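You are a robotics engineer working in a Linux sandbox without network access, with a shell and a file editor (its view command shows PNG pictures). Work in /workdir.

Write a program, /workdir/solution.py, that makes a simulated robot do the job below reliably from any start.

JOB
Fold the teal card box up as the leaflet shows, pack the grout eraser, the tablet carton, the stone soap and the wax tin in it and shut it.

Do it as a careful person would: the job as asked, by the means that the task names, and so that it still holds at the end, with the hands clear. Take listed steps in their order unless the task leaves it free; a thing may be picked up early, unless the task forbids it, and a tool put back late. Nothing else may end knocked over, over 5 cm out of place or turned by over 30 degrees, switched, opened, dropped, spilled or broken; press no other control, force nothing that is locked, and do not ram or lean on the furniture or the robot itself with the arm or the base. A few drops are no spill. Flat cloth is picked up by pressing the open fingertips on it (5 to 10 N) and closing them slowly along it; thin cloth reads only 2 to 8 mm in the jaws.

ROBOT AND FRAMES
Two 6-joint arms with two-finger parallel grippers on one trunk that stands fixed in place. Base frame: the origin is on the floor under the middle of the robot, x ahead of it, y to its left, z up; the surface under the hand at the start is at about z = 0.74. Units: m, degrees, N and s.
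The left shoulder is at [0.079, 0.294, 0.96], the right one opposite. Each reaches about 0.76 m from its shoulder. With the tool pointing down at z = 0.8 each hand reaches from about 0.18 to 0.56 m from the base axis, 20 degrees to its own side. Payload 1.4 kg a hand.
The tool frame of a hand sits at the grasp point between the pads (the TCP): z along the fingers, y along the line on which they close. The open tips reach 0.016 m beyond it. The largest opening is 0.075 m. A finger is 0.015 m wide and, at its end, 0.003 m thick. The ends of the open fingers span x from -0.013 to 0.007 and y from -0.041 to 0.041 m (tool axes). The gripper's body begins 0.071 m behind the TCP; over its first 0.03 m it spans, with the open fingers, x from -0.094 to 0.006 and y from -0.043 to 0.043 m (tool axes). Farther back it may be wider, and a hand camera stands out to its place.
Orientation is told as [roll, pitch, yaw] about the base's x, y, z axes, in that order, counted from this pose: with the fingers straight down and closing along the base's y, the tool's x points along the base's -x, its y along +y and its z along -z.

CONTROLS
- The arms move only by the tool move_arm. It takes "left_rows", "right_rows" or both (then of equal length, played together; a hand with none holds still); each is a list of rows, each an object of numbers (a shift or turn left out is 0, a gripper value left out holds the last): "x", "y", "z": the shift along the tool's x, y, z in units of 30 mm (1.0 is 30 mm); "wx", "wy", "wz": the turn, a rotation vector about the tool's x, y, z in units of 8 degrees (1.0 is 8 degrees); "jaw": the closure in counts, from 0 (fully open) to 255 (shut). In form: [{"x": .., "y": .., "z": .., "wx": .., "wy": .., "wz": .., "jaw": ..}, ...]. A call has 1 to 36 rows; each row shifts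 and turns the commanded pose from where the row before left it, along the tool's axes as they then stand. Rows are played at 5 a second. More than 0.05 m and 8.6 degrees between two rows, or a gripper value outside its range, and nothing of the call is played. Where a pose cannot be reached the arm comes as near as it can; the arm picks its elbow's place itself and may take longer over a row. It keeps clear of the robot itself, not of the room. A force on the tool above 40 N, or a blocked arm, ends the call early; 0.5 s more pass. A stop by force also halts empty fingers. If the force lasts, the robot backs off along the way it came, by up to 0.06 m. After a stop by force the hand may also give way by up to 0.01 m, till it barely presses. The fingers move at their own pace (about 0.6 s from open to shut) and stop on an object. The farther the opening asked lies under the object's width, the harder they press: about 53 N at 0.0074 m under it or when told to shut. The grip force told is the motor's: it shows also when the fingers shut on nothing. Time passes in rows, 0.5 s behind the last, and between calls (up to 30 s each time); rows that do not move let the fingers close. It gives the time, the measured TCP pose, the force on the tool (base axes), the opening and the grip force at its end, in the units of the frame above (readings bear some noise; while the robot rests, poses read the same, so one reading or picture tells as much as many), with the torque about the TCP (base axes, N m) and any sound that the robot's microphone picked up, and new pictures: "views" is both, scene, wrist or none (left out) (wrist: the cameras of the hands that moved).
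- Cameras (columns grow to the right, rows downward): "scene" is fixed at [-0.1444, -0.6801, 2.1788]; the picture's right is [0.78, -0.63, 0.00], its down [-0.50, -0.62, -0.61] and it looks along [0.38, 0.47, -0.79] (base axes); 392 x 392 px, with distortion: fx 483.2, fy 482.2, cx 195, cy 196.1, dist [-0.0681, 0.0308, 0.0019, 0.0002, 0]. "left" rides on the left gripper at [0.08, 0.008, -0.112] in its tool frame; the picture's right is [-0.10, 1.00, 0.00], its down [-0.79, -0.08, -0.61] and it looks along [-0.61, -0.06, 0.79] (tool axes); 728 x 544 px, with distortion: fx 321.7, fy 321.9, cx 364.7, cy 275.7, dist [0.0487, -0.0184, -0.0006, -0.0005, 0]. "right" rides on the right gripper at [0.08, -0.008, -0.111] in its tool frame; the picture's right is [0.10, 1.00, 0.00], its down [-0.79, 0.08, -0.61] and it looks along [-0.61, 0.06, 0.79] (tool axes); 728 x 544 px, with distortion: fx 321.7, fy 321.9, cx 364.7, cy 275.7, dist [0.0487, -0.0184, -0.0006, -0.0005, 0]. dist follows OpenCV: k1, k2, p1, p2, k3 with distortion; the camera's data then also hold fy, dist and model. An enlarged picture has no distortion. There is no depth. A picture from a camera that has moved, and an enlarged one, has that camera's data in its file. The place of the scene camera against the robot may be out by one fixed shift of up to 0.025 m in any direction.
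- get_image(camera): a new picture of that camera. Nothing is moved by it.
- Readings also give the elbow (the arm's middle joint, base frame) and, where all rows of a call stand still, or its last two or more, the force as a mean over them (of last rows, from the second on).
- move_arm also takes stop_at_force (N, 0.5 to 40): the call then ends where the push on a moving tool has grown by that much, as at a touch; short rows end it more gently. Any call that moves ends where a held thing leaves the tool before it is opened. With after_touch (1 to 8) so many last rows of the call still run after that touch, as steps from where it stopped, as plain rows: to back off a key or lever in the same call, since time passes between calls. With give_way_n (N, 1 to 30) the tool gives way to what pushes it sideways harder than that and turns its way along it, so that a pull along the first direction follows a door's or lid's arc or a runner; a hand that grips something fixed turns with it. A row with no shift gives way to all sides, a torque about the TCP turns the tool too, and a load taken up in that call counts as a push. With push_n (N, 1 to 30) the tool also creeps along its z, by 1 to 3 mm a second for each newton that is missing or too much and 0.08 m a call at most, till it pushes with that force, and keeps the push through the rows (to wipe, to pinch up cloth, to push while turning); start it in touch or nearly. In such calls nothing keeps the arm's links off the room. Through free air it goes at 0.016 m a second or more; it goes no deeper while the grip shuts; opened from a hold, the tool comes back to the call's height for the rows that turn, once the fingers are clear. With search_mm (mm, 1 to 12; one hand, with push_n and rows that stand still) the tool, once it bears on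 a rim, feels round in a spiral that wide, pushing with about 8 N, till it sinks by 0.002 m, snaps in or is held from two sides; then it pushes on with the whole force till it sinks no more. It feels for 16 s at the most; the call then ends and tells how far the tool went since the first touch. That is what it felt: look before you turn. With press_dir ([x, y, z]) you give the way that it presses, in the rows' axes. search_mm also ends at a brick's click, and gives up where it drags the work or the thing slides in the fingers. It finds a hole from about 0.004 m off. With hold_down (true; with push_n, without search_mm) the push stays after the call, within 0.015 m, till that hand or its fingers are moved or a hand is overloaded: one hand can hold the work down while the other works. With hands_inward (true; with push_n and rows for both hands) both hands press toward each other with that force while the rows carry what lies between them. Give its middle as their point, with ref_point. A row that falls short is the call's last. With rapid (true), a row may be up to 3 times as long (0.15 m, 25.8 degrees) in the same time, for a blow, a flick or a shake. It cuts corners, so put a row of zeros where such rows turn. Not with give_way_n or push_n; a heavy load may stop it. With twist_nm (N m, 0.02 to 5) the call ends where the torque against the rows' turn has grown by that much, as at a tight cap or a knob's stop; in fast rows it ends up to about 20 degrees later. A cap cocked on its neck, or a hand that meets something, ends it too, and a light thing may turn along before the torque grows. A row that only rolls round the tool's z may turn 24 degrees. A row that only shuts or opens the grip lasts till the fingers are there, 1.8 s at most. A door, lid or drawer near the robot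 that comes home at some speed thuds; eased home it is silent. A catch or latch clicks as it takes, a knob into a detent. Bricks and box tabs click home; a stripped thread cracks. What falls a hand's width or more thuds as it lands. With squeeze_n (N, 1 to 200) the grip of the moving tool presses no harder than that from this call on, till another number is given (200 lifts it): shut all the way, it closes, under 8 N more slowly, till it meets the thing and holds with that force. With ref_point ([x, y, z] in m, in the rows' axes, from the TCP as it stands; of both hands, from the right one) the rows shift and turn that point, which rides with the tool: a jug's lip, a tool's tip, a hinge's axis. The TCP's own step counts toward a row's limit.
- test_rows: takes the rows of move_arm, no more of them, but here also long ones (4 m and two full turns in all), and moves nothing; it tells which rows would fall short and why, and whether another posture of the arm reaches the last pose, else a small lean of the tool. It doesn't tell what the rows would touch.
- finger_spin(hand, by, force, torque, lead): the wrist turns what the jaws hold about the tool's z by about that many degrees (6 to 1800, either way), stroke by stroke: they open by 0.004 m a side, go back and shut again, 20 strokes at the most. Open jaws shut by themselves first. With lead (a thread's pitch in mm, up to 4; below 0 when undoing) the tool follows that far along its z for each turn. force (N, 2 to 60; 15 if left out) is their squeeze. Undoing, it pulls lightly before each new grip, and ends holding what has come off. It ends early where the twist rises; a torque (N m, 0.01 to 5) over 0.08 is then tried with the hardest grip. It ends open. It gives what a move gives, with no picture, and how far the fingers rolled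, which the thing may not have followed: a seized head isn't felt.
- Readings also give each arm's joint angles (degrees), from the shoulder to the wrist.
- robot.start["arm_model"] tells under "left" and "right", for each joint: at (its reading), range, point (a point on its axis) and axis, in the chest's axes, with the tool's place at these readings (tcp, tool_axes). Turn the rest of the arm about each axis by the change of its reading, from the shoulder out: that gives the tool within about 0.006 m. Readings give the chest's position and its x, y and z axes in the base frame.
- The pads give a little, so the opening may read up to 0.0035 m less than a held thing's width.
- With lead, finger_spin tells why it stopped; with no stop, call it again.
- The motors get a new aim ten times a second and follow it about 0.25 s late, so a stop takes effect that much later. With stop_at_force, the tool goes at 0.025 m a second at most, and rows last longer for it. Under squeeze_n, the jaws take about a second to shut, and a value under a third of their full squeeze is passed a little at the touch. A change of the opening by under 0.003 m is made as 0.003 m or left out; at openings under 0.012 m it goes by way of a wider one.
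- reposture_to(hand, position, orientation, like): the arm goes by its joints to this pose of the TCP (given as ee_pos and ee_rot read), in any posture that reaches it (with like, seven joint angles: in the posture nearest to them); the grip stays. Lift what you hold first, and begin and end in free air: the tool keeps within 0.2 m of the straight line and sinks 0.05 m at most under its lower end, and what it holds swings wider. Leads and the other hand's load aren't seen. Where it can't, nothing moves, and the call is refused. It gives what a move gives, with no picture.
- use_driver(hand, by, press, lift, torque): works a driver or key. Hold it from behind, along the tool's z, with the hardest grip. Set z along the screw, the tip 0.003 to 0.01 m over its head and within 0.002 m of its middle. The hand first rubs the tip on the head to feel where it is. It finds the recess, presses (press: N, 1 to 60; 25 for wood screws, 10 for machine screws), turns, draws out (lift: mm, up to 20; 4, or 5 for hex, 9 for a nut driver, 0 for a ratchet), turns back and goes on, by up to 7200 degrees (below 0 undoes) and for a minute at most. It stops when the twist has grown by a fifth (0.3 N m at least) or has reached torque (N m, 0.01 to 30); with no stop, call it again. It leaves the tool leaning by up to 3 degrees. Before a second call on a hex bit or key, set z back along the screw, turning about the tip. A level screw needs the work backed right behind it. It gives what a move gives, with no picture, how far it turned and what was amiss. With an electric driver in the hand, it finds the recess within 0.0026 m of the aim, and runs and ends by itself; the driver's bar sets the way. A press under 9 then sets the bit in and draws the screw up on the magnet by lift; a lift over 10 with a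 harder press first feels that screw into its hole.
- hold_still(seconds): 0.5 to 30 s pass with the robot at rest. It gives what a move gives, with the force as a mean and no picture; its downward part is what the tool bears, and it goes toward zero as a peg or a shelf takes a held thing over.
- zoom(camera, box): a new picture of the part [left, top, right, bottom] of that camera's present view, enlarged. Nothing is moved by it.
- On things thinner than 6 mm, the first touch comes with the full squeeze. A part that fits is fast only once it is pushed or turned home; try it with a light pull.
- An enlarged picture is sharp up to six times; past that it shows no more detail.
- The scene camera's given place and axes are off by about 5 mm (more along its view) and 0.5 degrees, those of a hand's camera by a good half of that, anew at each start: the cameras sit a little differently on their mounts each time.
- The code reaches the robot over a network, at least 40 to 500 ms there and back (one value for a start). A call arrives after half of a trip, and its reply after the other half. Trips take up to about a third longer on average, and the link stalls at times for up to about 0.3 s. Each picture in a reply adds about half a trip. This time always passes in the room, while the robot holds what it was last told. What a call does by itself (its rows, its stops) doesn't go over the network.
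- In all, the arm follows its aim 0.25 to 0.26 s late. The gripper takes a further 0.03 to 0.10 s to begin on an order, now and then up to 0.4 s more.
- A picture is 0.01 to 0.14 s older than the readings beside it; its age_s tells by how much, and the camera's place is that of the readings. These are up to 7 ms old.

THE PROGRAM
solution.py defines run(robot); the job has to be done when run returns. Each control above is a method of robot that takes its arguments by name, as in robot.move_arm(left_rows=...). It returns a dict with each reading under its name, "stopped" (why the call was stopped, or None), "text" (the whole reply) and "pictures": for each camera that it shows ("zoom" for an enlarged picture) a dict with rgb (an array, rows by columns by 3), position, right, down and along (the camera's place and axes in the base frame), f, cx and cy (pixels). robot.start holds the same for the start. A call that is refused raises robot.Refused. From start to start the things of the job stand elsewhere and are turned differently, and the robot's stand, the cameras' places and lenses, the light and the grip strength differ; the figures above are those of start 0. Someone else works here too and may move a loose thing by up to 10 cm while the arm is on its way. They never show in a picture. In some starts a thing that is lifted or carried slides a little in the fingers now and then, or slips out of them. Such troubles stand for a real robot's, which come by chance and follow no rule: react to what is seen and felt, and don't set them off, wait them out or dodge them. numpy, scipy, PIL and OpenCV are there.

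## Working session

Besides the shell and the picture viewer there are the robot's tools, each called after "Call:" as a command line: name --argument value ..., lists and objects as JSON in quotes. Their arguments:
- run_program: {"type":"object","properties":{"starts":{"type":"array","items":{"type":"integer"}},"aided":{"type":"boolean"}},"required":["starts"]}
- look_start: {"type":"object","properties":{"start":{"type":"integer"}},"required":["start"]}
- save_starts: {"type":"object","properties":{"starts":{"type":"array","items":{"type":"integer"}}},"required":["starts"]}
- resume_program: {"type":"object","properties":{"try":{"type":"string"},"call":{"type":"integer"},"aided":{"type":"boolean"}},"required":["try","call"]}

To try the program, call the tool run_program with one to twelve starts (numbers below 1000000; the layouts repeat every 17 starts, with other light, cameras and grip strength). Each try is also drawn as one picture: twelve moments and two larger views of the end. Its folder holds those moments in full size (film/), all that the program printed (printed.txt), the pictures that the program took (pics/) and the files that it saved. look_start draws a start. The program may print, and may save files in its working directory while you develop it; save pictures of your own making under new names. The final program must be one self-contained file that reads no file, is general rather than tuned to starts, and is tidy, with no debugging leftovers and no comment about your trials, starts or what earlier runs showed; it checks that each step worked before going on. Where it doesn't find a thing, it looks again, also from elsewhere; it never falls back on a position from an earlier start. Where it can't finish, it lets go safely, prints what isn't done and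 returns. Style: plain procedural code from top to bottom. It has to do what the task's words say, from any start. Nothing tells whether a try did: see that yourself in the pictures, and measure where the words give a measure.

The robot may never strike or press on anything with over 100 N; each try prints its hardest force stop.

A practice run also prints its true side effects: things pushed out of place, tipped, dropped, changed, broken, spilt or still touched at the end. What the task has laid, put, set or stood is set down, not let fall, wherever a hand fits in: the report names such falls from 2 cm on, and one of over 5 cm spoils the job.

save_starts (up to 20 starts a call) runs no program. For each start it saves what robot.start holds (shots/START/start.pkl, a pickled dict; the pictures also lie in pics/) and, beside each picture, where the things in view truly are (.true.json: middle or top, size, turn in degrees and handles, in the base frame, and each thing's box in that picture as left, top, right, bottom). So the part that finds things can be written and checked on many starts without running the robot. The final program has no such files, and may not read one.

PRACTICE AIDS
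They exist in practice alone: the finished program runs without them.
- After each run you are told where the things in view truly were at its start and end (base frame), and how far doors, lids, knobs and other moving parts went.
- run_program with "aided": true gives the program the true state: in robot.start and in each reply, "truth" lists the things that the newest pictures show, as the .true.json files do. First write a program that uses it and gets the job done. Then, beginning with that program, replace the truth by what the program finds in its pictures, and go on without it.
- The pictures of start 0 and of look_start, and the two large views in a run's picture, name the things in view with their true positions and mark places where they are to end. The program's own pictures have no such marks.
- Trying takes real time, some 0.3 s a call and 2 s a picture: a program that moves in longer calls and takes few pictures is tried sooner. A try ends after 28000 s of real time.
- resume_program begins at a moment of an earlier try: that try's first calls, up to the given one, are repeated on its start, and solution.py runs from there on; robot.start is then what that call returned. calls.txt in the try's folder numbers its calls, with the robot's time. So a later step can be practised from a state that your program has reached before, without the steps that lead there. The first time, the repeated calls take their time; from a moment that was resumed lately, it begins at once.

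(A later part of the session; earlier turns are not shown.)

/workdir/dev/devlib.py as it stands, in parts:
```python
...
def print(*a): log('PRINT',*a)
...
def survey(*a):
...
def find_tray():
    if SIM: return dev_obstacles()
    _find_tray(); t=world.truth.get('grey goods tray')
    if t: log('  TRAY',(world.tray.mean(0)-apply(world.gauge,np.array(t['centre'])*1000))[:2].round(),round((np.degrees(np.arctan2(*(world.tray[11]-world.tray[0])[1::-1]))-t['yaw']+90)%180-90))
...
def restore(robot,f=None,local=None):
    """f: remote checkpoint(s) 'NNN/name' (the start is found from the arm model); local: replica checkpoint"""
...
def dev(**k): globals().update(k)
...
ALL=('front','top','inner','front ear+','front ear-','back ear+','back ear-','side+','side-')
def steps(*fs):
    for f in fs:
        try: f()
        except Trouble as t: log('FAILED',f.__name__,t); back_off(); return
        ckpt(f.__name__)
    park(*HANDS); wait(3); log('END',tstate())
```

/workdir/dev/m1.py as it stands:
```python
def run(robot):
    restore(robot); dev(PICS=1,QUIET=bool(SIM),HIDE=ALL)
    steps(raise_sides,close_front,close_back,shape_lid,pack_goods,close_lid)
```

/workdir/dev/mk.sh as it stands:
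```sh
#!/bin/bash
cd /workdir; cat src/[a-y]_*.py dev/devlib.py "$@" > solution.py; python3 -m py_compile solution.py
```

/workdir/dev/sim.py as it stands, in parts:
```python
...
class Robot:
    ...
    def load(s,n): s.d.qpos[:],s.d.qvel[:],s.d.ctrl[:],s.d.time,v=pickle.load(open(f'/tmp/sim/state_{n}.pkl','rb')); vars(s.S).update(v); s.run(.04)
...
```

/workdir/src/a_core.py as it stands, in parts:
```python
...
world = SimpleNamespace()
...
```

```bash
cd /workdir; cat src/e_fold.py src/f_pack.py
```

```text
# ---------------------------------------------------------------- shifting the box

SIDES_PLACE = (365, 315, -86)
EARS_PLACE = (400, 250, -10)
WINGS_PLACE = (305, 300, -90)
MAIN_PLACE = (358, 132, -1)
SIDE_TOP = 147
EAR_IN = 82
POSTURES = list(product((8, 18, -5, 28), (0, 50, -50, 85, -85)))


def lies_free(box, gap=22):
    """Whether the box, lying so, keeps clear of the other things on the table."""
    gaps = apply(box, box_points(world.folds))[:, None] - world.obstacles
    return not ((np.hypot(gaps[..., 0], gaps[..., 1]) < gap) & (gaps[..., 2] < 10)).any()


def drag(spots, press, pull, lean, spin):
    """Set the left fingertips down on the first of these spots and lead them through the others."""
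    home = shoulderward("left", pose(p=spots[0]))
    R = leaning(home, lean, turn(spin * Z) @ home)
    approach("left", way(spots[0] + 45 * Z, R, jaw=0))
    move("left", touch_down(spots[0], R, press)
         + [way(b, R, pull * unit(b - a) - press * Z, step=16) for a, b in zip(spots, spots[1:])]
         + [way(spots[-1], R, rows=2), way(spots[-1] + 45 * Z, R)])


def slide_blank(goal):
    """One step toward the goal: drag the flat blank by its floor, or shove it round by a front ear."""
    pivot, swing = vec(0, 140, 0), np.clip(goal[2] - yaw_of(world.box), -40, 40)
    swing *= abs(swing) > 7
    angles = np.linspace(0, swing * 1.15 + 4 * np.sign(swing), 7)
    arc = [apply(about(pivot, a * Z), (-np.sign(swing) * 139, -85, 0)) for a in angles]
    shoves = [(arc, 3, 2, *posture) for posture in POSTURES]
    for aside in (0, 35, 70, 105):
        landing = on_table(goal[0] + 10 * (swing != 0), goal[1] - 40 * (swing > 0) + aside, yaw_of(world.box) + swing)
        stages = [landing @ about(pivot, -swing * share * Z) for share in (0, 0.5, 1)]
        if all(lies_free(stage) for stage in stages):
            break
    shift = (inverse(world.box) @ stages[-1])[:3, 3] * (1, 1, 0)
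    if swing and np.linalg.norm(shift) < 45 - aside / 4 and rehearse(choose, drag, shoves):
        choose(drag, shoves)
        world.box = world.box @ about(pivot, swing * Z)
        return
    spots = [shoulderward("left") * (40, 28, 0) * k + CARD * Z for k in (1, 0, -1)]
    spots.sort(key=lambda spot: abs(np.linalg.norm(apply(world.box, spot + shift / 2)[:2] - (60, 300)) - 370))
    choose(drag, [([spot, spot + shift + 12 * unit(shift)], 10, 5, *posture) for posture in POSTURES for spot in spots])
    world.box = world.box @ pose(p=shift)


def side_grip(name, y=0, pitch=0, camera=-Y, height=14):
    """A grip from above on a standing side."""
    frame, angle = crease_frame(name), world.folds[name]
    R = astride(angle, np.sign(frame[:3, 1] @ camera), pitch)
    return placed(frame, [way(along(angle) * height + y * frame[1, :3], R)])[0]


def take(hand, grip):
    approach(hand, way(grip.p - 60 * grip.R[:, 2], grip.R, jaw=36))
    move(hand, [way(grip.p, grip.R, step=15), way(grip.p, grip.R, jaw=0, rows=3)])


def carry(hand, grip, tilt=np.eye(4), press=0):
    """Bring the gripped box to where world.box says, tilted or pressed down."""
    move(hand, placed(tilt, [way(grip.p, grip.R, -press * Z, step=16, rows=3)]))


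def shift_box(place, share, name, camera, pitch):
    now, grip = vec(*world.box[:2, 3], yaw_of(world.box)), side_grip(name, 0, pitch, camera, 27)
    take("left", grip)
    stages = [inverse(world.box) @ on_table(*now + (place - now) * s) for s in np.linspace(0, share, 4)[1:]]
    move("left", [placed(stage, [way(grip.p, grip.R, step=16)])[0] for stage in stages])
    if not world.rehearsal:
        world.goods = {name: world.box @ stages[-1] @ inverse(world.box) @ T if in_the_box(name) else T for name, T in world.goods.items()}
    world.box = world.box @ stages[-1]
    let_go("left")


def move_box(place):
    """Slide the box to a place by one of its sides, in stages if the wrist can't turn that far."""
    standing = [name for name in ("side-", "side+") if world.folds[name] > 60]
    park("right")
    if not standing:
        return slide_blank(place)
    choose(shift_box, product([place], (1, 0.6, 0.35), standing, (-Y, Y), (0, 12, 24)))


def let_go(hand, opening=36):
    p, R = aimed(hand)
    move(hand, [way(p, R), way(p, R, jaw=opening, rows=3), way(p - 65 * R[:, 2], R, step=25)])


# ---------------------------------------------------------------- folding

def astride(angle, side, pitch=0):
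    """Tool axes in a crease's frame for fingers on both faces of a panel at this angle, the camera to one side."""
    return tool(-along(angle) * np.cos(np.radians(pitch)) - side * Y * np.sin(np.radians(pitch)), side * Y)


def pry(name, length=45, roll=40, press=22, back=22, squeeze=12, pace=5):
    """Start a flat panel: one fingertip pins the card behind the crease while the other lifts the panel's edge."""
    hand, frame = "left", crease_frame(name)
    side = np.sign(shoulderward(hand, frame)[1])
    outer, opening = np.sign(astride(90, side)[0, 1]), min(length + back + 8, 75)
    edge, R = vec(length + 5, 0, -CARD / 2), astride(87.5, side)
    middle = edge + (-opening / 2, 0, CARD / 2)
    approach(hand, placed(frame, [way(middle + 35 * Z, R, jaw=opening)])[0])
    move(hand, placed(frame, [way(middle + 6 * Z, R)]))
    settle(hand)
    move(hand, placed(frame, touch_down(middle, R, press * 0.7)[1:] + [way(middle, R, -press * 0.7 * Z, jaw=0, rows=2)]),
         squeeze_n=squeeze)
    width = opening - 8 if world.rehearsal else world.reply[hand + "_opening"] * 1000
    pinned = vec(length - width - 1.5, 0, CARD / 2)
    move(hand, placed(frame, [way(pinned, astride(90 + angle, side), -press * Z, finger(-outer, width))
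                              for angle in np.arange(roll, -2, -pace)[::-1]]))
    move(hand, placed(frame, [way(pinned, astride(90 + roll, side), -6 * Z, finger(-outer), jaw=75, rows=2),
                              way(pinned + 45 * Z, astride(100, side), at=finger(-outer))]), squeeze_n=200)


def bend(name, top, dwell, offset, depth, pitch):
    """Take a panel between the fingers and bend it far past upright against the table, as card springs back."""
    hand, now, flat = "left", crease_frame(name), crease_frame(name, {})
    side, angle = np.sign(shoulderward(hand, now)[1]), max(world.folds[name], 40)
    foot, R, outer = offset * side * Y, astride(angle, side, pitch), np.sign(astride(90, side)[0, 1])

    def held(angle, load=0):
        return way(foot + along(angle) * depth, astride(angle, side, pitch), -(2 + load / 110) * Z, moment=-load * Y)

    if world.folds[name] < 36:
        tip, length = finger(outer, 34), PANELS[name].length
        low = max(3 - now[2, 3] / 2, -10) + 0.25 * length * along(world.folds[name])[2]
        ways = [way(foot + (length + 17, 0, 40), R, at=tip, jaw=34), way(foot + (length + 13, 0, low), R, at=tip),
                way(foot + (length - 15, 0, low), R, at=tip, step=10), way(held(angle).p, R, jaw=10, rows=3)]
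    else:
        ways = [way(foot + along(angle) * 75, R, jaw=36), way(held(angle).p, R, step=12)]
    ways = placed(now, ways + [way(held(angle).p, R, jaw=0, rows=2)])
    approach(hand, ways[0])
    angles = np.linspace(angle + 10, top, int((top - angle) / 6.5))
    move(hand, ways[1:] + placed(flat, [held(a, 2.5 * a) for a in angles]))
    wait(dwell)
    rest = 0.6 * top
    R = astride(rest, side, pitch)
    move(hand, placed(flat, [held(a) for a in np.linspace(top, rest, 9)[1:]])
         + placed(now, [way(held(rest).p, R), way(held(rest).p, R, jaw=30, rows=2), way(foot + along(rest) * 80, R)]))
    world.folds[name] = rest


def bend_up(name, top, dwell, offset=0, depth=21):
    choose(bend, [(name, top, dwell, offset, depth, pitch) for pitch in (15, 25, 5)])


def raise_side(name):
    if world.folds[name] > 15:
        return bend_up(name, SIDE_TOP, 17)
    pry(name, roll=40 if world.folds[name] < 3 else 35)
    world.folds[name] = 20
    if world.rehearsal:
        raise_side(name)


def turn_ear(name, camera, top=153, dwell=17):
    """Take an ear from above and turn it far round its crease, as card springs back."""
    frame = crease_frame(name, {"side" + name[-1]: (world.folds["side" + name[-1]] + 90) / 2})
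    up, start, rest = np.sign(frame[2, 1]) * Y, world.folds[name], 0.585 * top

    def held(angle, height=3, load=0, **more):
        return way(along(angle) * (34 + 4 * camera) + height * up, tool(-up, camera * along(angle)), -load / 100 * up,
                   moment=-load * Y, **more)

    approach("left", placed(frame, [held(start, 55, jaw=34)])[0])
    move("left", placed(frame, [held(start, step=14), held(start, jaw=0, rows=3)]
                        + [held(a, load=3 * a) for a in np.arange(top, start, -6.9)[::-1]]))
    wait(dwell)
    move("left", placed(frame, [held(a) for a in np.linspace(top, rest, 10)[1:]]
                        + [held(rest), held(rest, jaw=24, rows=2), held(rest, 55)]))
    world.folds[name] = rest


def fold_ears(end):
    """The right hand pins the box at its front while the left folds the ears at one end in."""
    spot = vec(0, -148, CARD) if end == "front" else vec(0, -54, 42)
    hold_down("right", spot, leaning(-Y, 52, -X))
    for name in (end + " ear+", end + " ear-"):
        if world.folds[name] < EAR_IN:
            choose(turn_ear, [(name, -1), (name, 1)])
    park("left")
    lift_off("right")


def chain_way(y, z, lean, opening, force=(0, 0), **more):
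    """The right hand's inner fingertip at a point of the front wall's path."""
    R = leaning(-Y, lean, -X)
    return way((10, y, z), R, (0, *force), finger(np.sign(R[1, 1]), opening), opening, **more)


def start_front():
    """The left hand tips the box up so that the right can get a finger under the front and bend it up."""
    grip, tilt = side_grip("side-", 15, -15), about(vec(0, 115, 0), -11 * X)
    take("left", grip)
    carry("left", grip, tilt)
    approach("right", chain_way(-185, 45, 48, 0))
    move("right", [chain_way(-168, 22, 48, 0), chain_way(-138, 18, 48, 0)])
    carry("left", grip, press=12)
    move("right", [chain_way(-130, 45, 42, 0, (1.5, 2)), chain_way(-108, 70, 38, 0, (2.5, 2)),
                   chain_way(-78, 76, 34, 0, (4, 0))])
    wait(2)
    move("right", [chain_way(-125, 52, 40, 0), chain_way(-175, 60, 40, 0), chain_way(-185, 120, 30, 0, step=30)])
    world.folds.update(front=38, top=20, inner=5)
    park("right")
    carry("left", grip)
    let_go("left")


def stand_front():
    """Ways that push the front wall upright, with the right hand's inner fingertip on the inner wall."""
    front, top, inner = (world.folds[name] for name in ("front", "top", "inner"))

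    def off(name, y, gap, front=front):
        return apply(panel_poses({"front": front, "top": top, "inner": inner})[name], (0, y, -gap))[1:]

    if front + top + inner > 130:
        spots = [off("front", -100, gap, a) + (38, 42) for a, gap in ((front, 20), ((front + 90) / 2, 0), (90, 0))]
        return [chain_way(spots[0][0] - 15, 130, 48, 56)] + [chain_way(*spot, 48, 56, (2 * i, 0)) for i, spot in enumerate(spots)]
    y, z = np.minimum(off("inner", -162, 15), off("inner", -143, 13))
    lean = min(40, np.degrees(np.arcsin(min(1, (z - 14) / 52))))
    return ([chain_way(y - 20, 110, lean, 52), chain_way(y - 5, z, lean, 52)]
            + [chain_way(*off("inner", -143, 0, a), 40, 52, (2, 0)) for a in ((front + 88) / 2, 88)])


ROLL_OVER = [(-51, 75, 40, 52, (4, -2)), (-39, 64, 38, 52, (3, -5)), (-34, 49, 30, 52, (1, -7.5)),
             (-34, 32, 22, 46, (0.5, -9))]


def lock_front():
    """Push the front over the ears, roll its inner wall down and pinch it in."""
    hold_down("left", vec(0, 24, CARD), leaning(Y, 38, -X), 15)
    ways = stand_front()
    approach("right", ways[0])
    move("right", ways[1:] + [chain_way(*stop, rows=2) for stop in ROLL_OVER if stop[1] < ways[-1].p[2]])
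    force = insist("right", chain_way(-36, 22, 12, 34, (1, -9)), -Z, 4, 17)
    force = insist("right", chain_way(-43, 15, 3, 25, (2, -force)), -Z, 4, 17)
    move("right", [chain_way(-50, 14, 0, 17, (2, -5), rows=2), chain_way(-63, 14, 0, 0, (1, -2), rows=3)])
    move("right", [chain_way(-63, 14, 0, 0, (1, -4)), chain_way(-63, 10, 0, 0, (1, -18), rows=4)], squeeze_n=10)
    p, R = in_box("right")
    over = vec(p[0], p[1] + 1.5, 64)
    move("right", [way(p, R, -8 * Z, rows=2), way(p, R, -4 * Z, jaw=40, rows=3), way(over, R)], squeeze_n=200)
    move("right", [way(over, R, jaw=0, rows=2)] + touch_down(over - 16 * Z, R, 17)[1:])
    wait(2)
    lift_off("right")
    park("right")
    lift_off("left")
    world.folds.update(front=90, top=90, inner=90)


def back_way(radius, slope, force=0):
    """The left hand's shut fingertips behind the lid, so far from the back wall's foot and at this slope."""
    out = vec(0, *along(slope)[::2])
    return way(PANELS["back"].point + radius * out, turn(22 * Z) @ leaning(Y, 48, -X), force * cross(X, out), jaw=0)


def raise_back(pitch):
    """The right hand tips the box up so that the left can get under the lid and raise the back wall."""
    grip, tilt = side_grip("side+", -18, pitch), about(vec(0, -66.5, 0), 8 * X)
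    park("left")
    take("right", grip)
    carry("right", grip, tilt)
    approach("left", back_way(250, 14))
    move("left", [back_way(235, 5), back_way(188, 6)])
    carry("right", grip, press=10)
    move("left", [back_way(*stop) for stop in ((186, 25, 0.5), (178, 45, 1), (152, 60, 1.5), (122, 71, 2), (98, 82, 2.5),
                                               (95, 91, 3.5))])
    move("left", [back_way(*stop) for stop in ((115, 74), (155, 58), (200, 36), (245, 32))])
    world.folds.update(back=35, lid=12)
    park("left")
    carry("right", grip)
    let_go("right")


def lid_way(back, lid, push=0, press=0, reach=52, opening=42, rows=2):
    """The left hand's front fingertip on the lid, so far from its hinge; on a low lid both fingertips lie flat."""
    frame = crease_frame("lid", {"back": back}) @ pose(turn(-lid * Y))
    R, force = leaning(Y, min(180 - back - lid, 48), -X), vec(0, -push, -press)
    lever = frame[:3, 0] * (min(reach, 260 / max(press, 1)) - reach)
    return way(apply(frame, (reach, 0, -2)), R, force, finger(-np.sign(R[1, 1]), opening), opening, rows=rows,
               moment=cross(lever, force))


def front_way(y, z, push=0, press=0, rows=1):
    return way((0, y, z), leaning(-Y, 50, -X), (0, push, -press), jaw=0, rows=rows)


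def flap_way(lid, flap, push, press=0, rows=2):
    """The right hand's shut fingertips on the flap, pushing against its spring."""
    T = panel_poses({"back": 91 - push / 2, "lid": lid, "flap": flap})["flap"]
    return way(apply(T, (0, 260, -2)), leaning(-Y, 50, -X), push * T[:3, 2] - press * Z, jaw=0, rows=rows)


def lower_lid():
    """The right hand stops the box while the left pushes the back upright and the lid over, so that the wings go in."""
    park("left")
    approach("right", front_way(-105, 75))
    move("right", [front_way(-85, 38), front_way(-70, 38, 2)])
    back, lid = world.folds["back"], world.folds["lid"]
    path = [lid_way(*stop) for stop in ((52, 12, 2, 0, 80, 0), (58, 12, 2.5, 0.5, 52, 0), (68, 14, 2.5, 1, 52, 20),
                                        (80, 18, 3, 1), (91, 23, 3.5, 1), (91, 40, 3.5, 2.5), (91, 56, 3, 4))
            if stop[0] + stop[1] > back + lid]
    start = lid_way(back - 6, lid, 0, 0, 100, 0) if back + lid < 70 else lid_way(back, lid - 10, 0, 0, 52, 42 * (back + lid > 95))
    off = vec(0, 45, 0) if back + lid < 100 else vec(0, 15, 25)
    approach("left", way(start.p + off + (0, 10, 25), start.R, at=start.at, jaw=start.jaw))
    move("left", [way(start.p + off, start.R, at=start.at), start] + path + [lid_way(90, 66, 3, 7), lid_way(90, 66, 4, 16)])


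def tuck_flap():
    """The left holds the lid half shut, the right bends the flap in, and both bring it down behind the front wall."""
    move("right", [front_way(-105, 42), front_way(-100, 95), flap_way(66, 56, 0), flap_way(68, 70, 3), flap_way(70, 85, 6)])
    move("left", [lid_way(90, 65, 9, 16)])
    force = insist("right", flap_way(72, 110, 6.5), Y, 3, 14)
    together([lid_way(90, 78, 9, 17, rows=4)], [flap_way(81, 108, force, 1, rows=4)])
    together([lid_way(90, 81, 3, 17, rows=4)], [front_way(-75, 54, rows=4)])
    move("right", [front_way(-110, 100)])
    park("right")


def shut_lid():
    """Bring the lid down with its wings and flap inside, and press it level with both fingertips."""
    lid = world.folds["lid"]
    if lid < 72 or world.folds["flap"] < 74:
        lower_lid()
        tuck_flap()
    else:
        start = lid_way(88, lid)
        approach("left", way(start.p + 50 * Z, start.R, at=start.at, jaw=start.jaw))
        move("left", [start, lid_way(88, lid + 3, 1, 17)])
    move("left", [lid_way(89, 91, 1, 18, rows=4)])
    wait(12)
    lift_off("left", 120)
    world.folds.update(back=85, lid=85, flap=90)


# ---------------------------------------------------------------- packing

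def grips(hand, frame, yaws, tilts):
    """By pitch, the least tilted tool axes within easy reach for a grip across a thing that lies at frame."""
    found = {}
    for pitch, tilt, yaw in product((0, 7, 14, 21, 28), tilts, yaws):
        if pitch not in found:
            R = turn(tilt * X) @ turn(yaw * Z) @ leaning(X, pitch, X)
            qs = (joints_for(hand, way(height * Z, R), frame) for height in (76, 6))
            if all(q is not None and easy(hand, q, world.rehearsal or 2) for q in qs):
                found[pitch] = R, abs(tilt)
    return found


def plan_packing(name):
    """A hand, and tool axes for taking a thing and for setting it down, that tilt it as little as may be."""
    slot, any_way = world.box @ pose(p=(*GOODS[name].slot, CARD)), name == "wax tin"
    for hand in ("right", "left"):
        puts = grips(hand, slot, (0, 180, 30, -30, 60, -60)[:6 if any_way else 2], (0, 8, 16)[:3 if GOODS[name].slot[1] > 0 else 1])
        takes = puts and grips(hand, world.goods[name], range(0, 360, 45 if any_way else 180), (0, 7, -7))
        plans = [(abs(a - b) + 0.1 * a + takes[a][1] + puts[b][1] / 2, a, b) for a, b in product(takes, puts) if abs(a - b) < 15]
        if plans:
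            return hand, takes[min(plans)[1]][0], puts[min(plans)[2]][0]
    raise Trouble(f"the {name} is out of reach")


def offset_seen(hand, name, frame):
    """How a thing that should lie at this frame of the box's is seen to be shifted and turned against it."""
    expected = world.box @ frame
    seen = expected if world.rehearsal else fit_good([look(hand)], name, expected[2, 3] - TABLE)
    if seen is None:
        return None
    offset = inverse(expected) @ seen
    return vec(*offset[:2, 3], 0), 0 if name == "wax tin" else (yaw_of(offset) + 90) % 180 - 90


def check_grip(hand, name):
    if not world.rehearsal and abs(world.reply[hand + "_opening"] * 1000 - GOODS[name].size[1] + 1.5) > 5:
        raise Trouble(f"the {name} isn't in the fingers")


def pack(name):
    """Take a thing across its width, with a last look from just above it, and set it down in its place in the box."""
    if world.rehearsal:
        world.obstacles = world.obstacles[:0]
    width, inside = GOODS[name].size[1], in_the_box(name)
    hand, pick, put = plan_packing(name)
    lying, slot = inverse(world.box) @ world.goods[name], pose(p=(*GOODS[name].slot, CARD + abs(put[2, 1]) * width / 2))
    park(OTHER[hand])
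    approach(hand, placed(lying, [way(76 * Z, pick, jaw=min(width + (10 if inside else 24), 75))])[0])
    move(hand, placed(lying, [way(30 * Z, pick)]))
    shift, spin = offset_seen(hand, name, lying) or (100 * X, 0)
    if np.linalg.norm(shift) > 20 or abs(spin) > 20:
        raise Trouble(f"the {name} has been moved")
    lying = lying @ pose(turn(spin * Z), shift)
    move(hand, placed(lying, [way(27 * Z, pick)]))
    settle(hand)
    move(hand, placed(lying, [way(6 * Z, pick, step=10), way(6 * Z, pick, jaw=0, rows=5)]), squeeze_n=25)
    move(hand, placed(lying, [way(76 * Z, pick)]))
    check_grip(hand, name)
    approach(hand, placed(slot, [way(76 * Z, put)])[0])
    move(hand, placed(slot, [way(32 * Z, put)]))
    check_grip(hand, name)
    shift, spin = offset_seen(hand, name, pose(p=(*in_box(hand)[0][:2], in_box(hand)[0][2] - 6))) or (0 * X, 0)
    if 4 < np.linalg.norm(shift) < 25 or 5 < abs(spin) < 30:
        slot = slot @ inverse(pose(turn(spin * Z), shift))
        move(hand, placed(slot, [way(32 * Z, put)]))
    settle(hand)
    move(hand, placed(slot, [way(6 * Z, put, step=10), way(6 * Z, put, jaw=width + 7, rows=3), way(76 * Z, put)]), squeeze_n=200)
    if not world.rehearsal:
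        world.goods[name] = world.box @ pose(p=(*GOODS[name].slot, CARD))
```

```bash
cd /workdir; cat src/c_vision.py; ls runs | tail -12; ls runs/040_start0* | head -60; cat dev/logs.sh; cat dev/rep.sh
```

```text
# ---------------------------------------------------------------- pictures

def camera_pose(picture):
    R = Rotation.from_matrix(np.array([picture[k] for k in ("right", "down", "along")]).T).as_matrix()
    return pose(R, np.array(picture["position"]) * 1000)


def project(picture, points):
    """Pixels of points given in the camera's frame, and whether each is in the picture."""
    depth = np.maximum(points[..., 2], 10.0)
    x, y = points[..., 0] / depth, points[..., 1] / depth
    k1, k2, p1, p2, _ = picture.get("dist", np.zeros(5))
    r = np.minimum(x * x + y * y, 2.6)
    s = 1 + k1 * r + k2 * r * r
    u = picture["f"] * (x * s + 2 * p1 * x * y + p2 * (r + 2 * x * x)) + picture["cx"]
    v = picture.get("fy", picture["f"]) * (y * s + p1 * (r + 2 * y * y) + 2 * p2 * x * y) + picture["cy"]
    rows, columns = picture["rgb"].shape[:2]
    return np.stack([u, v], -1), (depth > 20) & (u > 3) & (v > 3) & (u < columns - 4) & (v < rows - 4)


def sample(image, pixels, order=1):
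    return map_coordinates(image, [pixels[..., 1], pixels[..., 0]], order=order, mode="nearest")


def make_shot(picture, camera):
    """A picture with its colour maps; `view` takes points from the base frame to the camera's."""
    rgb = cv2.GaussianBlur(picture["rgb"].astype(np.float32), (0, 0), 0.8)
    colour, light = rgb[..., 1:].mean(-1) - rgb[..., 0], rgb.mean(-1)
    teal, hsv = colour / (light + 8), cv2.cvtColor(rgb / 255, cv2.COLOR_RGB2HSV)
    dark = cv2.morphologyEx(((hsv[..., 1] * light / (light + 8) < 0.3) & (light < 50)).astype(np.uint8), cv2.MORPH_OPEN, np.ones((5, 5)))
    hidden = cv2.dilate(dark, np.ones((7, 7)))
    card = np.clip((teal - 0.28) / 0.12, -1, 1)
    seams = cv2.GaussianBlur(cv2.morphologyEx(card, cv2.MORPH_BLACKHAT, np.ones((9, 9))) * (1 - hidden), (0, 0), 2)
    card = np.minimum(card, np.where(abs(hsv[..., 0] - 182) < 26, 1, 0)) * (1 - dark)
    return SimpleNamespace(picture=picture, view=inverse(camera), colour=colour, light=light, teal=teal, hsv=hsv,
                           dark=dark, hidden=hidden, seams=seams, card=card[::2, ::2].astype(np.float32))


def silhouette(shot, polygons, shrink):
    """The part of the picture, shrunk by a whole factor, that polygons in the base frame cover."""
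    pixels = project(shot.picture, apply(shot.view, np.vstack(polygons)))[0] * 16 / shrink
    mask = np.zeros(shot.light[::shrink, ::shrink].shape, np.uint8)
    for polygon in np.split(pixels.astype(np.int32), np.cumsum([len(p) for p in polygons])[:-1]):
        cv2.fillPoly(mask, [polygon], 1, shift=4)
    return mask


def covered(evidence, mask):
    return cv2.mean(evidence, mask)[0] * cv2.countNonZero(mask)


def climb(score, state, moves, scales):
    """Better a state by each of the moves, either way, at ever smaller scales."""
    best = score(state)
    for scale, change in product(scales, moves):
        for sign in (1, -1):
            for _ in range(8):
                trial = state | {key: state[key] + sign * scale * by for key, by in change.items()}
                value = score(trial)
                if value <= best:
                    break
                state, best = trial, value
    return state


def place_of(state):
    return on_table(state["x"], state["y"], state["yaw"])


def state_of(T):
    return {"x": T[0, 3], "y": T[1, 3], "yaw": yaw_of(T)}


def search_place(score, state, reach, swing, spacing=40):
    """The best place for a thing within this reach and swing of where the state has it."""
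    shifts, swings = np.arange(-reach, reach + 1, spacing), np.arange(-swing, swing + 1, 20)
    seeds = [state | {"x": state["x"] + dx, "y": state["y"] + dy, "yaw": state["yaw"] + by}
             for dx, dy, by in product(shifts, shifts, swings)]
    seeds = [state] + sorted(seeds, key=score)[-1 - len(swings) // 2:]
    return max((climb(score, seed, SLIDES, spacing / vec(3, 6, 12)) for seed in seeds), key=score)


def find_edges(shot, points, outward, along, width):
    """For model edge points in the camera's frame: the card's edge nearest to each across its line."""
    pixels, ok = project(shot.picture, points)
    tangent = project(shot.picture, points + 0.1 * along)[0] - pixels
    normal = tangent[:, ::-1] * (1, -1) / (np.linalg.norm(tangent, axis=1)[:, None] + 1e-9)
    normal *= np.sign(((project(shot.picture, points + 0.1 * outward)[0] - pixels) * normal).sum(1))[:, None]
    offsets = np.arange(-width - 2, width + 2.1, 0.5)
    line = pixels[:, None] + normal[:, None] * offsets[:, None]
    profile = sample(shot.colour, line) if width < 10 else 150 * np.clip(sample(shot.teal, line), 0.15, 0.5)
    drop, offsets = (profile[:, :-4] - profile[:, 4:]) * (1 - sample(shot.hidden, line, 0)[:, 2:-2]), offsets[2:-2]
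    best = (drop * np.exp(-0.35 * (offsets / width) ** 2))[:, 1:-1].argmax(1) + 1
    a, b, c = (drop[np.arange(len(best)), best + k] for k in (-1, 0, 1))
    ok &= (b > 8) & (a > 0) & (c > 0) & (b >= a) & (b >= c)
    shift = offsets[best] + 0.25 * (a - c) / np.minimum(a - 2 * b + c, -1e-6)
    return pixels + normal * shift[:, None], normal, ok


# ---------------------------------------------------------------- finding the box

SLIDES = [{"x": 1}, {"y": 1}, {"yaw": 0.4}]
CHAINS = {"front": ("front", "top"), "inner": ("top", "inner"), "back": ("back", "lid")}


def box_score(shots, state):
    """How well the box, placed and folded so, explains the teal in the pictures and the ears' cut edges."""
    place = place_of(state)
    poses = {name: place @ T for name, T in panel_poses(state).items()}
    polygons = [apply(poses[name], panel.corners) for name, panel in PANELS.items()]
    tops = [apply(poses[name], PANELS[name].top) for name in PANELS if "ear" in name and state["side" + name[-1]] > 45]
    total = 0
    for shot in shots:
        total += covered(shot.card, silhouette(shot, polygons, 2))
        if tops:
            pixels, seen = project(shot.picture, apply(shot.view, tops))
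            total += 10 * (sample(shot.seams, pixels) * seen).sum()
    return total


def visible_edges(shot, state):
    """The points of the panels' rims that should show as an edge of the teal: their panels, places and directions."""
    poses = np.array([place_of(state) @ T for T in panel_poses(state).values()])
    eyes = np.array([inverse(shot.view @ T)[:3, 3] for T in poses])
    spots = RIMS.points + np.outer(eyes[RIMS.panel, 2] > CARD / 2, CARD * Z)
    T = shot.view @ poses[RIMS.panel]
    points, outward, along = (np.einsum("nij,nj->ni", T[:, :3, :3], v) for v in (spots, RIMS.outward, cross(RIMS.outward, Z)))
    points += T[:, :3, 3]
    pixels, seen = project(shot.picture, points)
    normal = project(shot.picture, points + 0.1 * along)[0] - pixels
    normal = normal[:, ::-1] * (1, -1) / (np.linalg.norm(normal, axis=1)[:, None] + 1e-9)
    normal *= np.sign(((project(shot.picture, points + 0.1 * outward)[0] - pixels) * normal).sum(1))[:, None]
    mask = silhouette(shot, [apply(T, panel.corners) for T, panel in zip(poses, PANELS.values())], 1)
    facing = RIMS.cut & ((outward * points).sum(1) < -0.45 * np.linalg.norm(points, axis=1))
    seen &= (facing | (sample(mask, pixels + 3 * normal, 0) == 0)) & (sample(shot.hidden, pixels, 0) == 0)
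    for i, (T, eye, panel) in enumerate(zip(poses, eyes, PANELS.values())):
        rays = apply(inverse(shot.view @ T), points) - eye
        share = (CARD / 2 - eye[2]) / rays[:, 2]
        seen &= (RIMS.panel == i) | (share < 0) | (share > 0.99) | ~within(panel.outline, eye + share[:, None] * rays)
    return RIMS.panel[seen], spots[seen], points[seen], outward[seen], along[seen]


def refine_box(shots, state, slack):
    """Fit the state's values, each with its slack, to the edges; gives it and the share of edges that agree."""
    keys, start, aims = list(slack), state, np.zeros((len(shots), 3))
    spread = np.r_[list(slack.values()), np.full(aims.size, 0.15)]
    x = np.zeros(len(spread))

    def changed(x):
        return start | {key: start[key] + by for key, by in zip(keys, x)}

    for width in (9, 6, 4, 3):
        matches, expected = [], 0
        for shot in shots:
            panels, spots, *edges = visible_edges(shot, changed(x))
            found, normal, ok = find_edges(shot, *edges, width)
            matches.append((shot, panels[ok], spots[ok], found[ok], normal[ok]))
            expected += len(ok)

        def misses(x):
            poses, out = place_of(changed(x)) @ np.array(list(panel_poses(changed(x)).values())), [x / spread]
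            for (shot, panels, spots, found, normal), aim in zip(matches, x[len(keys):].reshape(-1, 3)):
                T = (pose(turn(aim)) @ shot.view @ poses)[panels]
                pixels = project(shot.picture, np.einsum("nij,nj->ni", T[:, :3, :3], spots) + T[:, :3, 3])[0]
                out.append(((pixels - found) * normal).sum(1) / 2)
            return np.concatenate(out)

        fit = least_squares(misses, x, loss="cauchy", f_scale=width / 6, x_scale=spread, max_nfev=6)
        x = fit.x
    return changed(x), (abs(fit.fun[len(x):]) < 1).sum() / (expected + 20)


def fit_box(shots, state, worked, live, reach, swing):
    """The box's place and folds: those just worked on may be at any angle, the live ones near where they were."""
    def score(trial):
        return box_score(shots, trial) - sum(abs(trial[name] - state[name]) * (0.1 if name in worked else 2) for name in live)

    def unfold(best):
        for _ in range(2):
            for name in worked:
                group = CHAINS.get(name, (name,))
                angles = np.arange(-24, 135, 4) if len(group) == 1 else np.arange(0, 101, 14)
                best = max([best] + [best | dict(zip(group, values)) for values in product(angles, repeat=len(group))], key=score)
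            best = climb(score, best, SLIDES + bends, (6, 3))
        return best

    bends = [{name: 1} for name in live] + [{name: 1, child: -1} for name in live for child in live if PANELS[child].parent == name]
    starts = [state] + [search_place(score, start, reach, swing) for start in (state, state | dict.fromkeys(worked, 90))]
    best = climb(score, max(map(unfold, starts), key=score), SLIDES + bends, (2,))
    return refine_box(shots, best, dict.fromkeys(("x", "y", "yaw"), 10) | {name: 10 if name in worked else 3 for name in live})


def fit_blank(shot, view):
    """Refine the flat blank's pose in the camera's frame; gives it, its weight matrix and the points that agree."""
    points, outward = blank_rim()
    for width in (30, 20, 12, 6, 4, 3, 3):
        out = outward @ view[:3, :3].T
        found, normal, ok = find_edges(shot, apply(view, points), out, cross(out, view[:3, 2]), width)
        if ok.sum() < 40:
            return view, None, 0

        def misses(x):
            pixels = project(shot.picture, apply(nudge(x) @ view, points[ok]))[0]
            return np.r_[((pixels - found[ok]) * normal[ok]).sum(1), x / (3, 3, 3, 10, 10, 10) * width / 4]

        fit = least_squares(misses, np.zeros(6), loss="cauchy", f_scale=max(width / 8, 0.4))
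        view = nudge(fit.x) @ view
    spread = np.linalg.inv(fit.jac.T @ fit.jac) * 2.0 + np.diag(vec(0.1, 0.1, 0.1, 0.4, 0.4, 0.4) ** 2)
    return view, np.linalg.cholesky(np.linalg.inv(spread)).T, (abs(fit.fun[:-6]) < 1).sum()


def camera_at(hand, q):
    arm = world.arms[hand]
    return chain(arm, q)[0] @ arm.camera


def calibrate(sightings):
    """Fit the joints' offsets, the cameras' seats and the blank's place to the sightings; tells whether they agree."""
    box, prior = world.box, np.r_[ERROR_SPREAD, ERROR_SPREAD, 30, 100, 100]

    def misses(x):
        for hand, errors in zip(HANDS, (x[:17], x[17:34])):
            set_errors(world.arms[hand], USUAL_ERRORS + errors)
        world.box = box @ nudge((0, 0, *x[34:], 0))
        out = []
        for hand, q, view, weight in sightings:
            error = inverse(camera_at(hand, q)) @ world.box @ inverse(view)
            out.append(weight @ np.r_[np.degrees(cv2.Rodrigues(error[:3, :3])[0].ravel()), error[:3, 3]])
        return np.concatenate(out + [x / prior])

    x = np.zeros(37)
    for loss in ("soft_l1", "cauchy"):
        x = least_squares(misses, x, loss=loss, f_scale=2.5, x_scale=prior).x
    left_over = abs(misses(x))
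    return left_over[-37:].max() < 6 and (left_over[:-37].reshape(-1, 6).max(1) > 8).sum() <= 2


# ---------------------------------------------------------------- finding the goods

GOODS = {"tablet carton": SimpleNamespace(size=(66, 42, 19), hue=132, slot=(-36, 25)),
         "stone soap": SimpleNamespace(size=(62, 38, 18), hue=272, slot=(37, 28)),
         "grout eraser": SimpleNamespace(size=(58, 30, 19), hue=219, slot=(-36, -24)),
         "wax tin": SimpleNamespace(size=(44, 44, 19), hue=19, slot=(37, -22))}
TRAY_FLOOR = 4.0


def good_corners(name):
    length, width, height = GOODS[name].size
    if name == "wax tin":
        return np.array([heading(a) * width / 2 + z * Z for a in range(0, 360, 20) for z in (0, height)])
    return np.array(list(product((-length / 2, length / 2), (-width / 2, width / 2), (0, height))))


def in_the_box(name, half=(86, 64)):
    return (abs(apply(inverse(world.box) @ world.goods[name], good_corners(name))[:, :2]) < half).all()


def hull_score(shot, evidence, corners):
    """The evidence that a convex thing with these corners covers, and its area in the picture."""
    hull = cv2.convexHull((project(shot.picture, apply(shot.view, corners))[0] * 16).astype(np.int32))
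    mask = cv2.fillConvexPoly(np.zeros(evidence.shape, np.uint8), hull, 1, shift=4)
    return covered(evidence, mask), cv2.contourArea(hull) / 256


def good_evidence(shot, name):
    """Per pixel: 1 for the thing's colour, -1 against it, and little where print, glare or the gripper may cover it."""
    hue, saturation, _ = np.moveaxis(shot.hsv, -1, 0)
    near = np.clip((24 - abs((hue - GOODS[name].hue + 180) % 360 - 180)) / 6, -1, 1)
    evidence = np.minimum(near, np.clip((saturation - (0.42 if name == "wax tin" else 0.29)) / 0.06, -1, 1))
    bright = shot.light > 0.85 * np.percentile(shot.light, 85)
    return (np.where(bright, np.maximum(evidence, -0.15), evidence) * (1 - shot.dark)).astype(np.float32)


def on_plane(shot, pixel, z):
    camera = inverse(shot.view)
    ray = camera[:3, :3] @ vec(*(pixel - (shot.picture["cx"], shot.picture["cy"])) / shot.picture["f"], 1)
    return camera[:3, 3] + ray * (z - camera[2, 3]) / min(ray[2], -0.01)


def fit_good(shots, name, floor=TRAY_FLOOR):
    """Where a thing lies, by the patch of its colour that has its shape and size; None if there is none."""
    maps, corners, best = [good_evidence(shot, name) for shot in shots], good_corners(name) + floor * Z, (0.3, None)

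    def scores(state):
        return np.array([hull_score(shot, evidence, apply(place_of(state), corners)) for shot, evidence in zip(shots, maps)])

    def score(state):
        return scores(state)[:, 0].sum()

    for i, (shot, evidence) in enumerate(zip(shots, maps)):
        patches = cv2.morphologyEx(cv2.morphologyEx((evidence > 0).astype(np.uint8), cv2.MORPH_OPEN, np.ones((3, 3))),
                                   cv2.MORPH_CLOSE, np.ones((11, 11)))
        _, _, stats, centres = cv2.connectedComponentsWithStats(patches)
        for area, centre in sorted(zip(stats[1:, 4], centres[1:]), key=lambda patch: -patch[0])[:5]:
            x, y, _ = on_plane(shot, centre, TABLE + floor + 14)
            seeds = [{"x": x, "y": y, "yaw": yaw} for yaw in range(0, 1 if name == "wax tin" else 180, 30)]
            if 170 < x < 720 and abs(y) < 560 and 0.25 < area / scores(seeds[0])[i, 1] < 1.6:
                moves = SLIDES[:2] + [{"yaw": 2}] * (name != "wax tin")
                state = climb(score, max((climb(score, seed, moves, (5, 2.5)) for seed in seeds), key=score), moves, (1.2, 0.6, 0.6))
                filled = np.divide(*scores(state)[i])
                if filled > best[0]:
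                    best = filled, place_of(state) @ pose(p=floor * Z)
    return best[1]


def fit_tray(shots, middle):
    """The tray's place, by its colour being cooler than the table's round it."""
    maps, corners = [], np.array(list(product((-85, 85), (-110, 110), (0, 12))))
    for shot in shots:
        rgb = cv2.GaussianBlur(shot.picture["rgb"].astype(np.float32), (0, 0), 2)
        cool = (rgb[..., 2] - rgb[..., 0]) / (shot.light + 8) - 0.3 * np.log(shot.light + 8)
        levels = []
        for radius, share in ((165, 30), (80, 50)):
            pixels, seen = project(shot.picture, apply(shot.view, middle + [radius * heading(a) for a in range(0, 360, 4)]))
            seen &= (sample(shot.hidden, pixels, 0) == 0) & (sample(shot.hsv[..., 1], pixels) < 0.35)
            levels.append(np.percentile(np.r_[sample(cool, pixels)[seen], cool.mean()], share))
        evidence = np.clip((cool - np.mean(levels)) / 0.05, -1, 1) * (1 - shot.dark) * (shot.hsv[..., 1] < 0.35)
        maps.append(evidence.astype(np.float32))

    def score(state):
        return sum(hull_score(shot, evidence, apply(place_of(state), corners))[0] for shot, evidence in zip(shots, maps))

    seeds = [{"x": middle[0], "y": middle[1], "yaw": yaw} for yaw in range(0, 180, 20)]
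    return place_of(max((climb(score, seed, SLIDES[:2] + [{"yaw": 0.8}], (8, 4, 2)) for seed in seeds), key=score))
039_start7
039_start8
040_start0
040_start10
040_start14
040_start15
040_start2
040_start4
040_start5
040_start9
041_start9
042_start2
calls.txt
ck_cal.pkl
ck_close_back.pkl
ck_close_front.pkl
ck_n104.pkl
ck_n110.pkl
ck_n128.pkl
ck_n134.pkl
ck_n150.pkl
ck_n166.pkl
ck_n172.pkl
ck_n186.pkl
ck_n200.pkl
ck_n214.pkl
ck_n220.pkl
ck_n226.pkl
ck_n232.pkl
ck_n238.pkl
ck_n244.pkl
ck_n254.pkl
ck_n281.pkl
ck_n306.pkl
ck_n345.pkl
ck_n366.pkl
ck_n41.pkl
ck_n47.pkl
ck_n56.pkl
ck_n62.pkl
ck_n68.pkl
ck_n84.pkl
ck_n90.pkl
ck_pack_all.pkl
ck_raise_sides.pkl
ck_shape_lid.pkl
ck_shut.pkl
film
film.png
log.txt
pics
printed.txt
shots.pkl
solution.py
watchdog.txt
#!/bin/bash
# logs.sh RUN [grep pattern] [width]
date; for R in /workdir/runs/$1*; do echo "== $(basename $R)"; grep -E "${2:-.}" $R/log.txt | cut -c1-${3:-170}; grep -A12 Traceback $R/printed.txt | tail -4; done
#!/bin/bash
# rep.sh experiment [sim args]
cd /workdir; dev/mk.sh $1; shift; timeout 550 python3 dev/sim.py ${@:-1 335 340 -82} 2>&1 | sed -E 's/ (stone soap|wax tin|grout eraser|tablet carton)\/floor:[0-9]+//g; s/ w-[23] g[23][0-9]//; s/ front\/fe.:[0-9]+//g; s/ z-?0 t0//' | cut -c1-${W:-220}
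```

```bash
cd /workdir; grep -n "SURVEY\|CKPT\|GOODS\|FAILED\|PRINT" runs/040_start0*/log.txt | cut -c1-220 | tail -22; python3 -c "
import pickle,glob
from types import SimpleNamespace
d=pickle.load(open(glob.glob('runs/040_start0*/ck_n244.pkl')[0],'rb'))
print(d.keys()); print(vars(d['arms']['left']).keys()); print(d['folds']); print(d['reply']['t'])
"
```

```text
69:  SURVEY [368. 144.] -9 box -2,3,-0 z1 t0 front:51 be-:-12 be+:-12? side+:85 t 319.5 n 134
81:  SURVEY [368. 144.] -8 box 0,0,1 z0 t0 inner:98 be-:-12 be+:-12 top:81 t 353.0 n 150
82:CKPT close_front 150 t 353.0 real 875
89:  SURVEY [366. 143.] -7 box -2,-1,1 z0 t0 top:83 t 432.6 n 166
93:  SURVEY [351. 153.] -82 box -2,-3,-0 z1 t0 top:83 t 444.8 n 172
101:  SURVEY [350. 148.] -83 box 5,-2,-1 z0 t0 back:3 lid:5? top:83 t 474.6 n 186
109:  SURVEY [350. 144.] -84 box 4,-0,-1 z0 t0 back:7 lid:6? top:83 t 504.3 n 200
117:  SURVEY [347. 138.] -84 box 6,-4,0 z0 t0 back:31 wing-:26? lid:3? top:83 t 534.0 n 214
118:CKPT close_back 214 t 534.0 real 1407
121:  SURVEY [344. 146.] -85 box -8,-2,-1 z0 t0 back:32 wing-:94 top:83 t 573.4 n 220
125:  SURVEY [314. 305.] -90 box -4,6,-0 z0 t0 back:32 wing-:94 top:83 t 584.9 n 226
128:  SURVEY [313. 309.] -90 box -4,-1,-0 z0 t0 back:31 wing-:94 wing+:92 top:83 t 628.7 n 232
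132:  SURVEY [349. 145.] -12 box -1,4,-0 z0 t0 back:31 wing-:94 wing+:92? top:83 t 641.8 n 238
135:  SURVEY [347. 139.] -12 box -1,-6,0 z0 t0 back:32 wing-:94 flap:60 wing+:92 top:83 t 662.6 n 244
136:CKPT shape_lid 244 t 662.6 real 1742
140:  SURVEY [355. 117.] 0 box -4,1,-0 z0 t0 back:32 wing-:94 flap:60? wing+:92? top:83 t 680.4 n 254
150:  SURVEY [298. 119.] 0 box -1,3,-0 z0 t0 back:32 wing-:94? flap:60? wing+:92 top:83 t 720.9 n 281
160:  SURVEY [333. 129.] -1 box -6,13,-1 z0 t0 back:32 wing-:94? flap:60? wing+:92 top:83 t 758.5 n 306
173:  SURVEY [336. 131.] 0 box 3,2,1 z0 t0 back:32 wing-:94? flap:60? wing+:92? top:83 t 811.4 n 345
174:CKPT pack_all 345 t 811.4 real 2102
189:  SURVEY [334. 124.] 0 box -2,-7,0 z0 t0 back:74 wing-:94 lid:56 flap:75 wing+:92 top:83 t 856.7 n 366
191:CKPT shut 367 t 862.4 real 2238
dict_keys(['truth', 'reply', 'rehearsal', 'folds', 'obstacles', 'arms', 'layout', 'box', 'gauge', 'ks', 'errors', 'n'])
dict_keys(['zero', 'limits', 'points', 'axes', 'home', 'told', 'jaw', 'seat', 'camera', 'command', 'q', 'trim', 'push', 'lag'])
{'floor': 0.0, 'front': 89.4, 'top': 83.2, 'inner': 95.8, 'back': 31.9, 'lid': -0.1, 'flap': 60.5, 'side+': 91.6, 'front ear+': 89.6, 'back ear+': 88.0, 'wing+': 91.5, 'side-': 90.1, 'front ear-': 89.6, 'back ear-': 90.9, 'wing-': 94.0}
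662.6
```

```bash
cd /workdir; cat > dev/p1.py <<'E'
def late(robot,f):
    restore(robot,f); dev(SPLIT=3,HIDE=ALL)
    locked=['front','top','inner','front ear+','front ear-','side+','side-']
    world.folds.update(dict.fromkeys(locked,90)); world.live=['back ear+','back ear-','back','lid','flap','wing+','wing-']
def run(robot):
    late(robot,'040_start0/n244'); dev(SPLIT=False)
    survey(); find_tray(); steps(pack_goods)
E
dev/mk.sh dev/m1.py; grep -n "import solution\|solution" dev/sim.py | head; (timeout 1500 python3 dev/sim.py 1 420 203 -64 > /tmp/m1.out 2>&1 &); sleep 8; dev/mk.sh dev/p1.py; cat /tmp/m1.out
```

```text
5:G=runpy.run_path(os.environ.get('SOL','/workdir/solution.py'))['run'].__globals__; g=type('g',(),G); W=G['world']
```

Call:
resume_program --try "040_start0" --call 244 --aided true

```text
start 0: the program ran to its end; ended at 814 s after 109 calls; force stops 0; side effects: none; picture: runs/043_start0/film.png
truly, at the start (base frame, m): teal card box middle [0.411, 0.209, 0.741], turned -112.0 degrees; grout eraser middle [0.47, -0.054, 0.753], turned -101.0 degrees; teal card box inside top [0.413, 0.208, 0.743], turned -112.0 degrees; tablet carton middle [0.381, -0.138, 0.753], turned -101.0 degrees; stone soap middle [0.451, -0.152, 0.753], turned -101.0 degrees; wax tin middle [0.399, -0.04, 0.753], turned 169.0 degrees; teal card box front wall middle [0.329, 0.242, 0.741], turned to -0.0 degrees (shut 90.0, open 0.0); teal card box wall top middle [0.305, 0.252, 0.741], turned to -0.0 degrees (shut 90.0, open 0.0); teal card box right front ear middle [0.285, 0.142, 0.741], turned to -0.0 degrees (shut 90.0, open 0.0); teal card box right side middle [0.37, 0.108, 0.741], turned to 0.0 degrees (shut 90.0, open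 0.0); teal card box inner wall middle [0.281, 0.262, 0.741], turned to -0.0 degrees (shut 90.0, open 0.0); grey goods tray middle [0.425, -0.096, 0.746], turned 169.0 degrees; teal card box back wall middle [0.494, 0.175, 0.741], turned to -0.0 degrees (shut 90.0, open 0.0); teal card box left front ear middle [0.368, 0.344, 0.741], turned to -0.0 degrees (shut 90.0, open 0.0); teal card box left side middle [0.453, 0.31, 0.741], turned to 0.0 degrees (shut 90.0, open 0.0); teal card box right back ear middle [0.452, 0.074, 0.741], turned to 0.0 degrees (shut 90.0, open 0.0)
truly, at the end (base frame, m): teal card box middle [0.36, 0.133, 0.741], turned -1.0 degrees; grout eraser middle [0.324, 0.11, 0.752], turned 178.0 degrees; teal card box inside top [0.36, 0.134, 0.743], turned -1.0 degrees; tablet carton middle [0.32, 0.158, 0.752], turned 180.0 degrees; stone soap middle [0.395, 0.165, 0.752], turned -173.0 degrees; wax tin middle [0.388, 0.11, 0.752], turned -147.0 degrees; teal card box lid flap middle [0.364, 0.342, 0.847], turned to 60.5 degrees (shut 90.0, open 0.0); teal card box left lid wing middle [0.282, 0.286, 0.813], turned to 93.9 degrees (shut 90.0, open 0.0); teal card box lid middle [0.363, 0.29, 0.797], turned to -0.5 degrees (shut 90.0, open 0.0); teal card box right lid wing middle [0.445, 0.282, 0.813], turned to 91.5 degrees (shut 90.0, open 0.0); teal card box back wall middle [0.362, 0.219, 0.753], turned to 31.8 degrees (shut 90.0, open 0.0); teal card box left back ear middle [0.3, 0.198, 0.764], turned to 87.8 degrees (shut 90.0, open 0.0); teal card box right back ear middle [0.422, 0.196, 0.763], turned to 88.0 degrees (shut 90.0, open 0.0); teal card box left side middle [0.274, 0.134, 0.764], turned to 90.2 degrees (shut 90.0, open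 0.0); teal card box right side middle [0.446, 0.131, 0.764], turned to 91.6 degrees (shut 90.0, open 0.0); teal card box wall top middle [0.359, 0.069, 0.787], turned to 83.2 degrees (shut 90.0, open 0.0)
truly, parts that move: teal card box front wall turns from 90 (shut) to 0 (open) degrees: -0 at the start, -1.1 to 91.3 on the way, 89.4 at the end; teal card box wall top turns from 90 (shut) to 0 (open) degrees: -0 at the start, -0.4 to 91.4 on the way, 83.2 at the end; teal card box right front ear turns from 90 (shut) to 0 (open) degrees: -0 at the start, -24.7 to 155.4 on the way, 89.6 at the end; teal card box right side turns from 90 (shut) to 0 (open) degrees: 0 at the start, 0 to 146.7 on the way, 91.6 at the end; teal card box inner wall turns from 90 (shut) to 0 (open) degrees: -0 at the start, -0.8 to 109.9 on the way, 95.8 at the end; teal card box back wall turns from 90 (shut) to 0 (open) degrees: -0 at the start, -0.6 to 75.4 on the way, 31.8 at the end; teal card box left front ear turns from 90 (shut) to 0 (open) degrees: -0 at the start, -25.8 to 155.4 on the way, 89.6 at the end; teal card box left side turns from 90 (shut) to 0 (open) degrees: 0 at the start, 0 to 147.1 on the way, 90.2 at the end
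```

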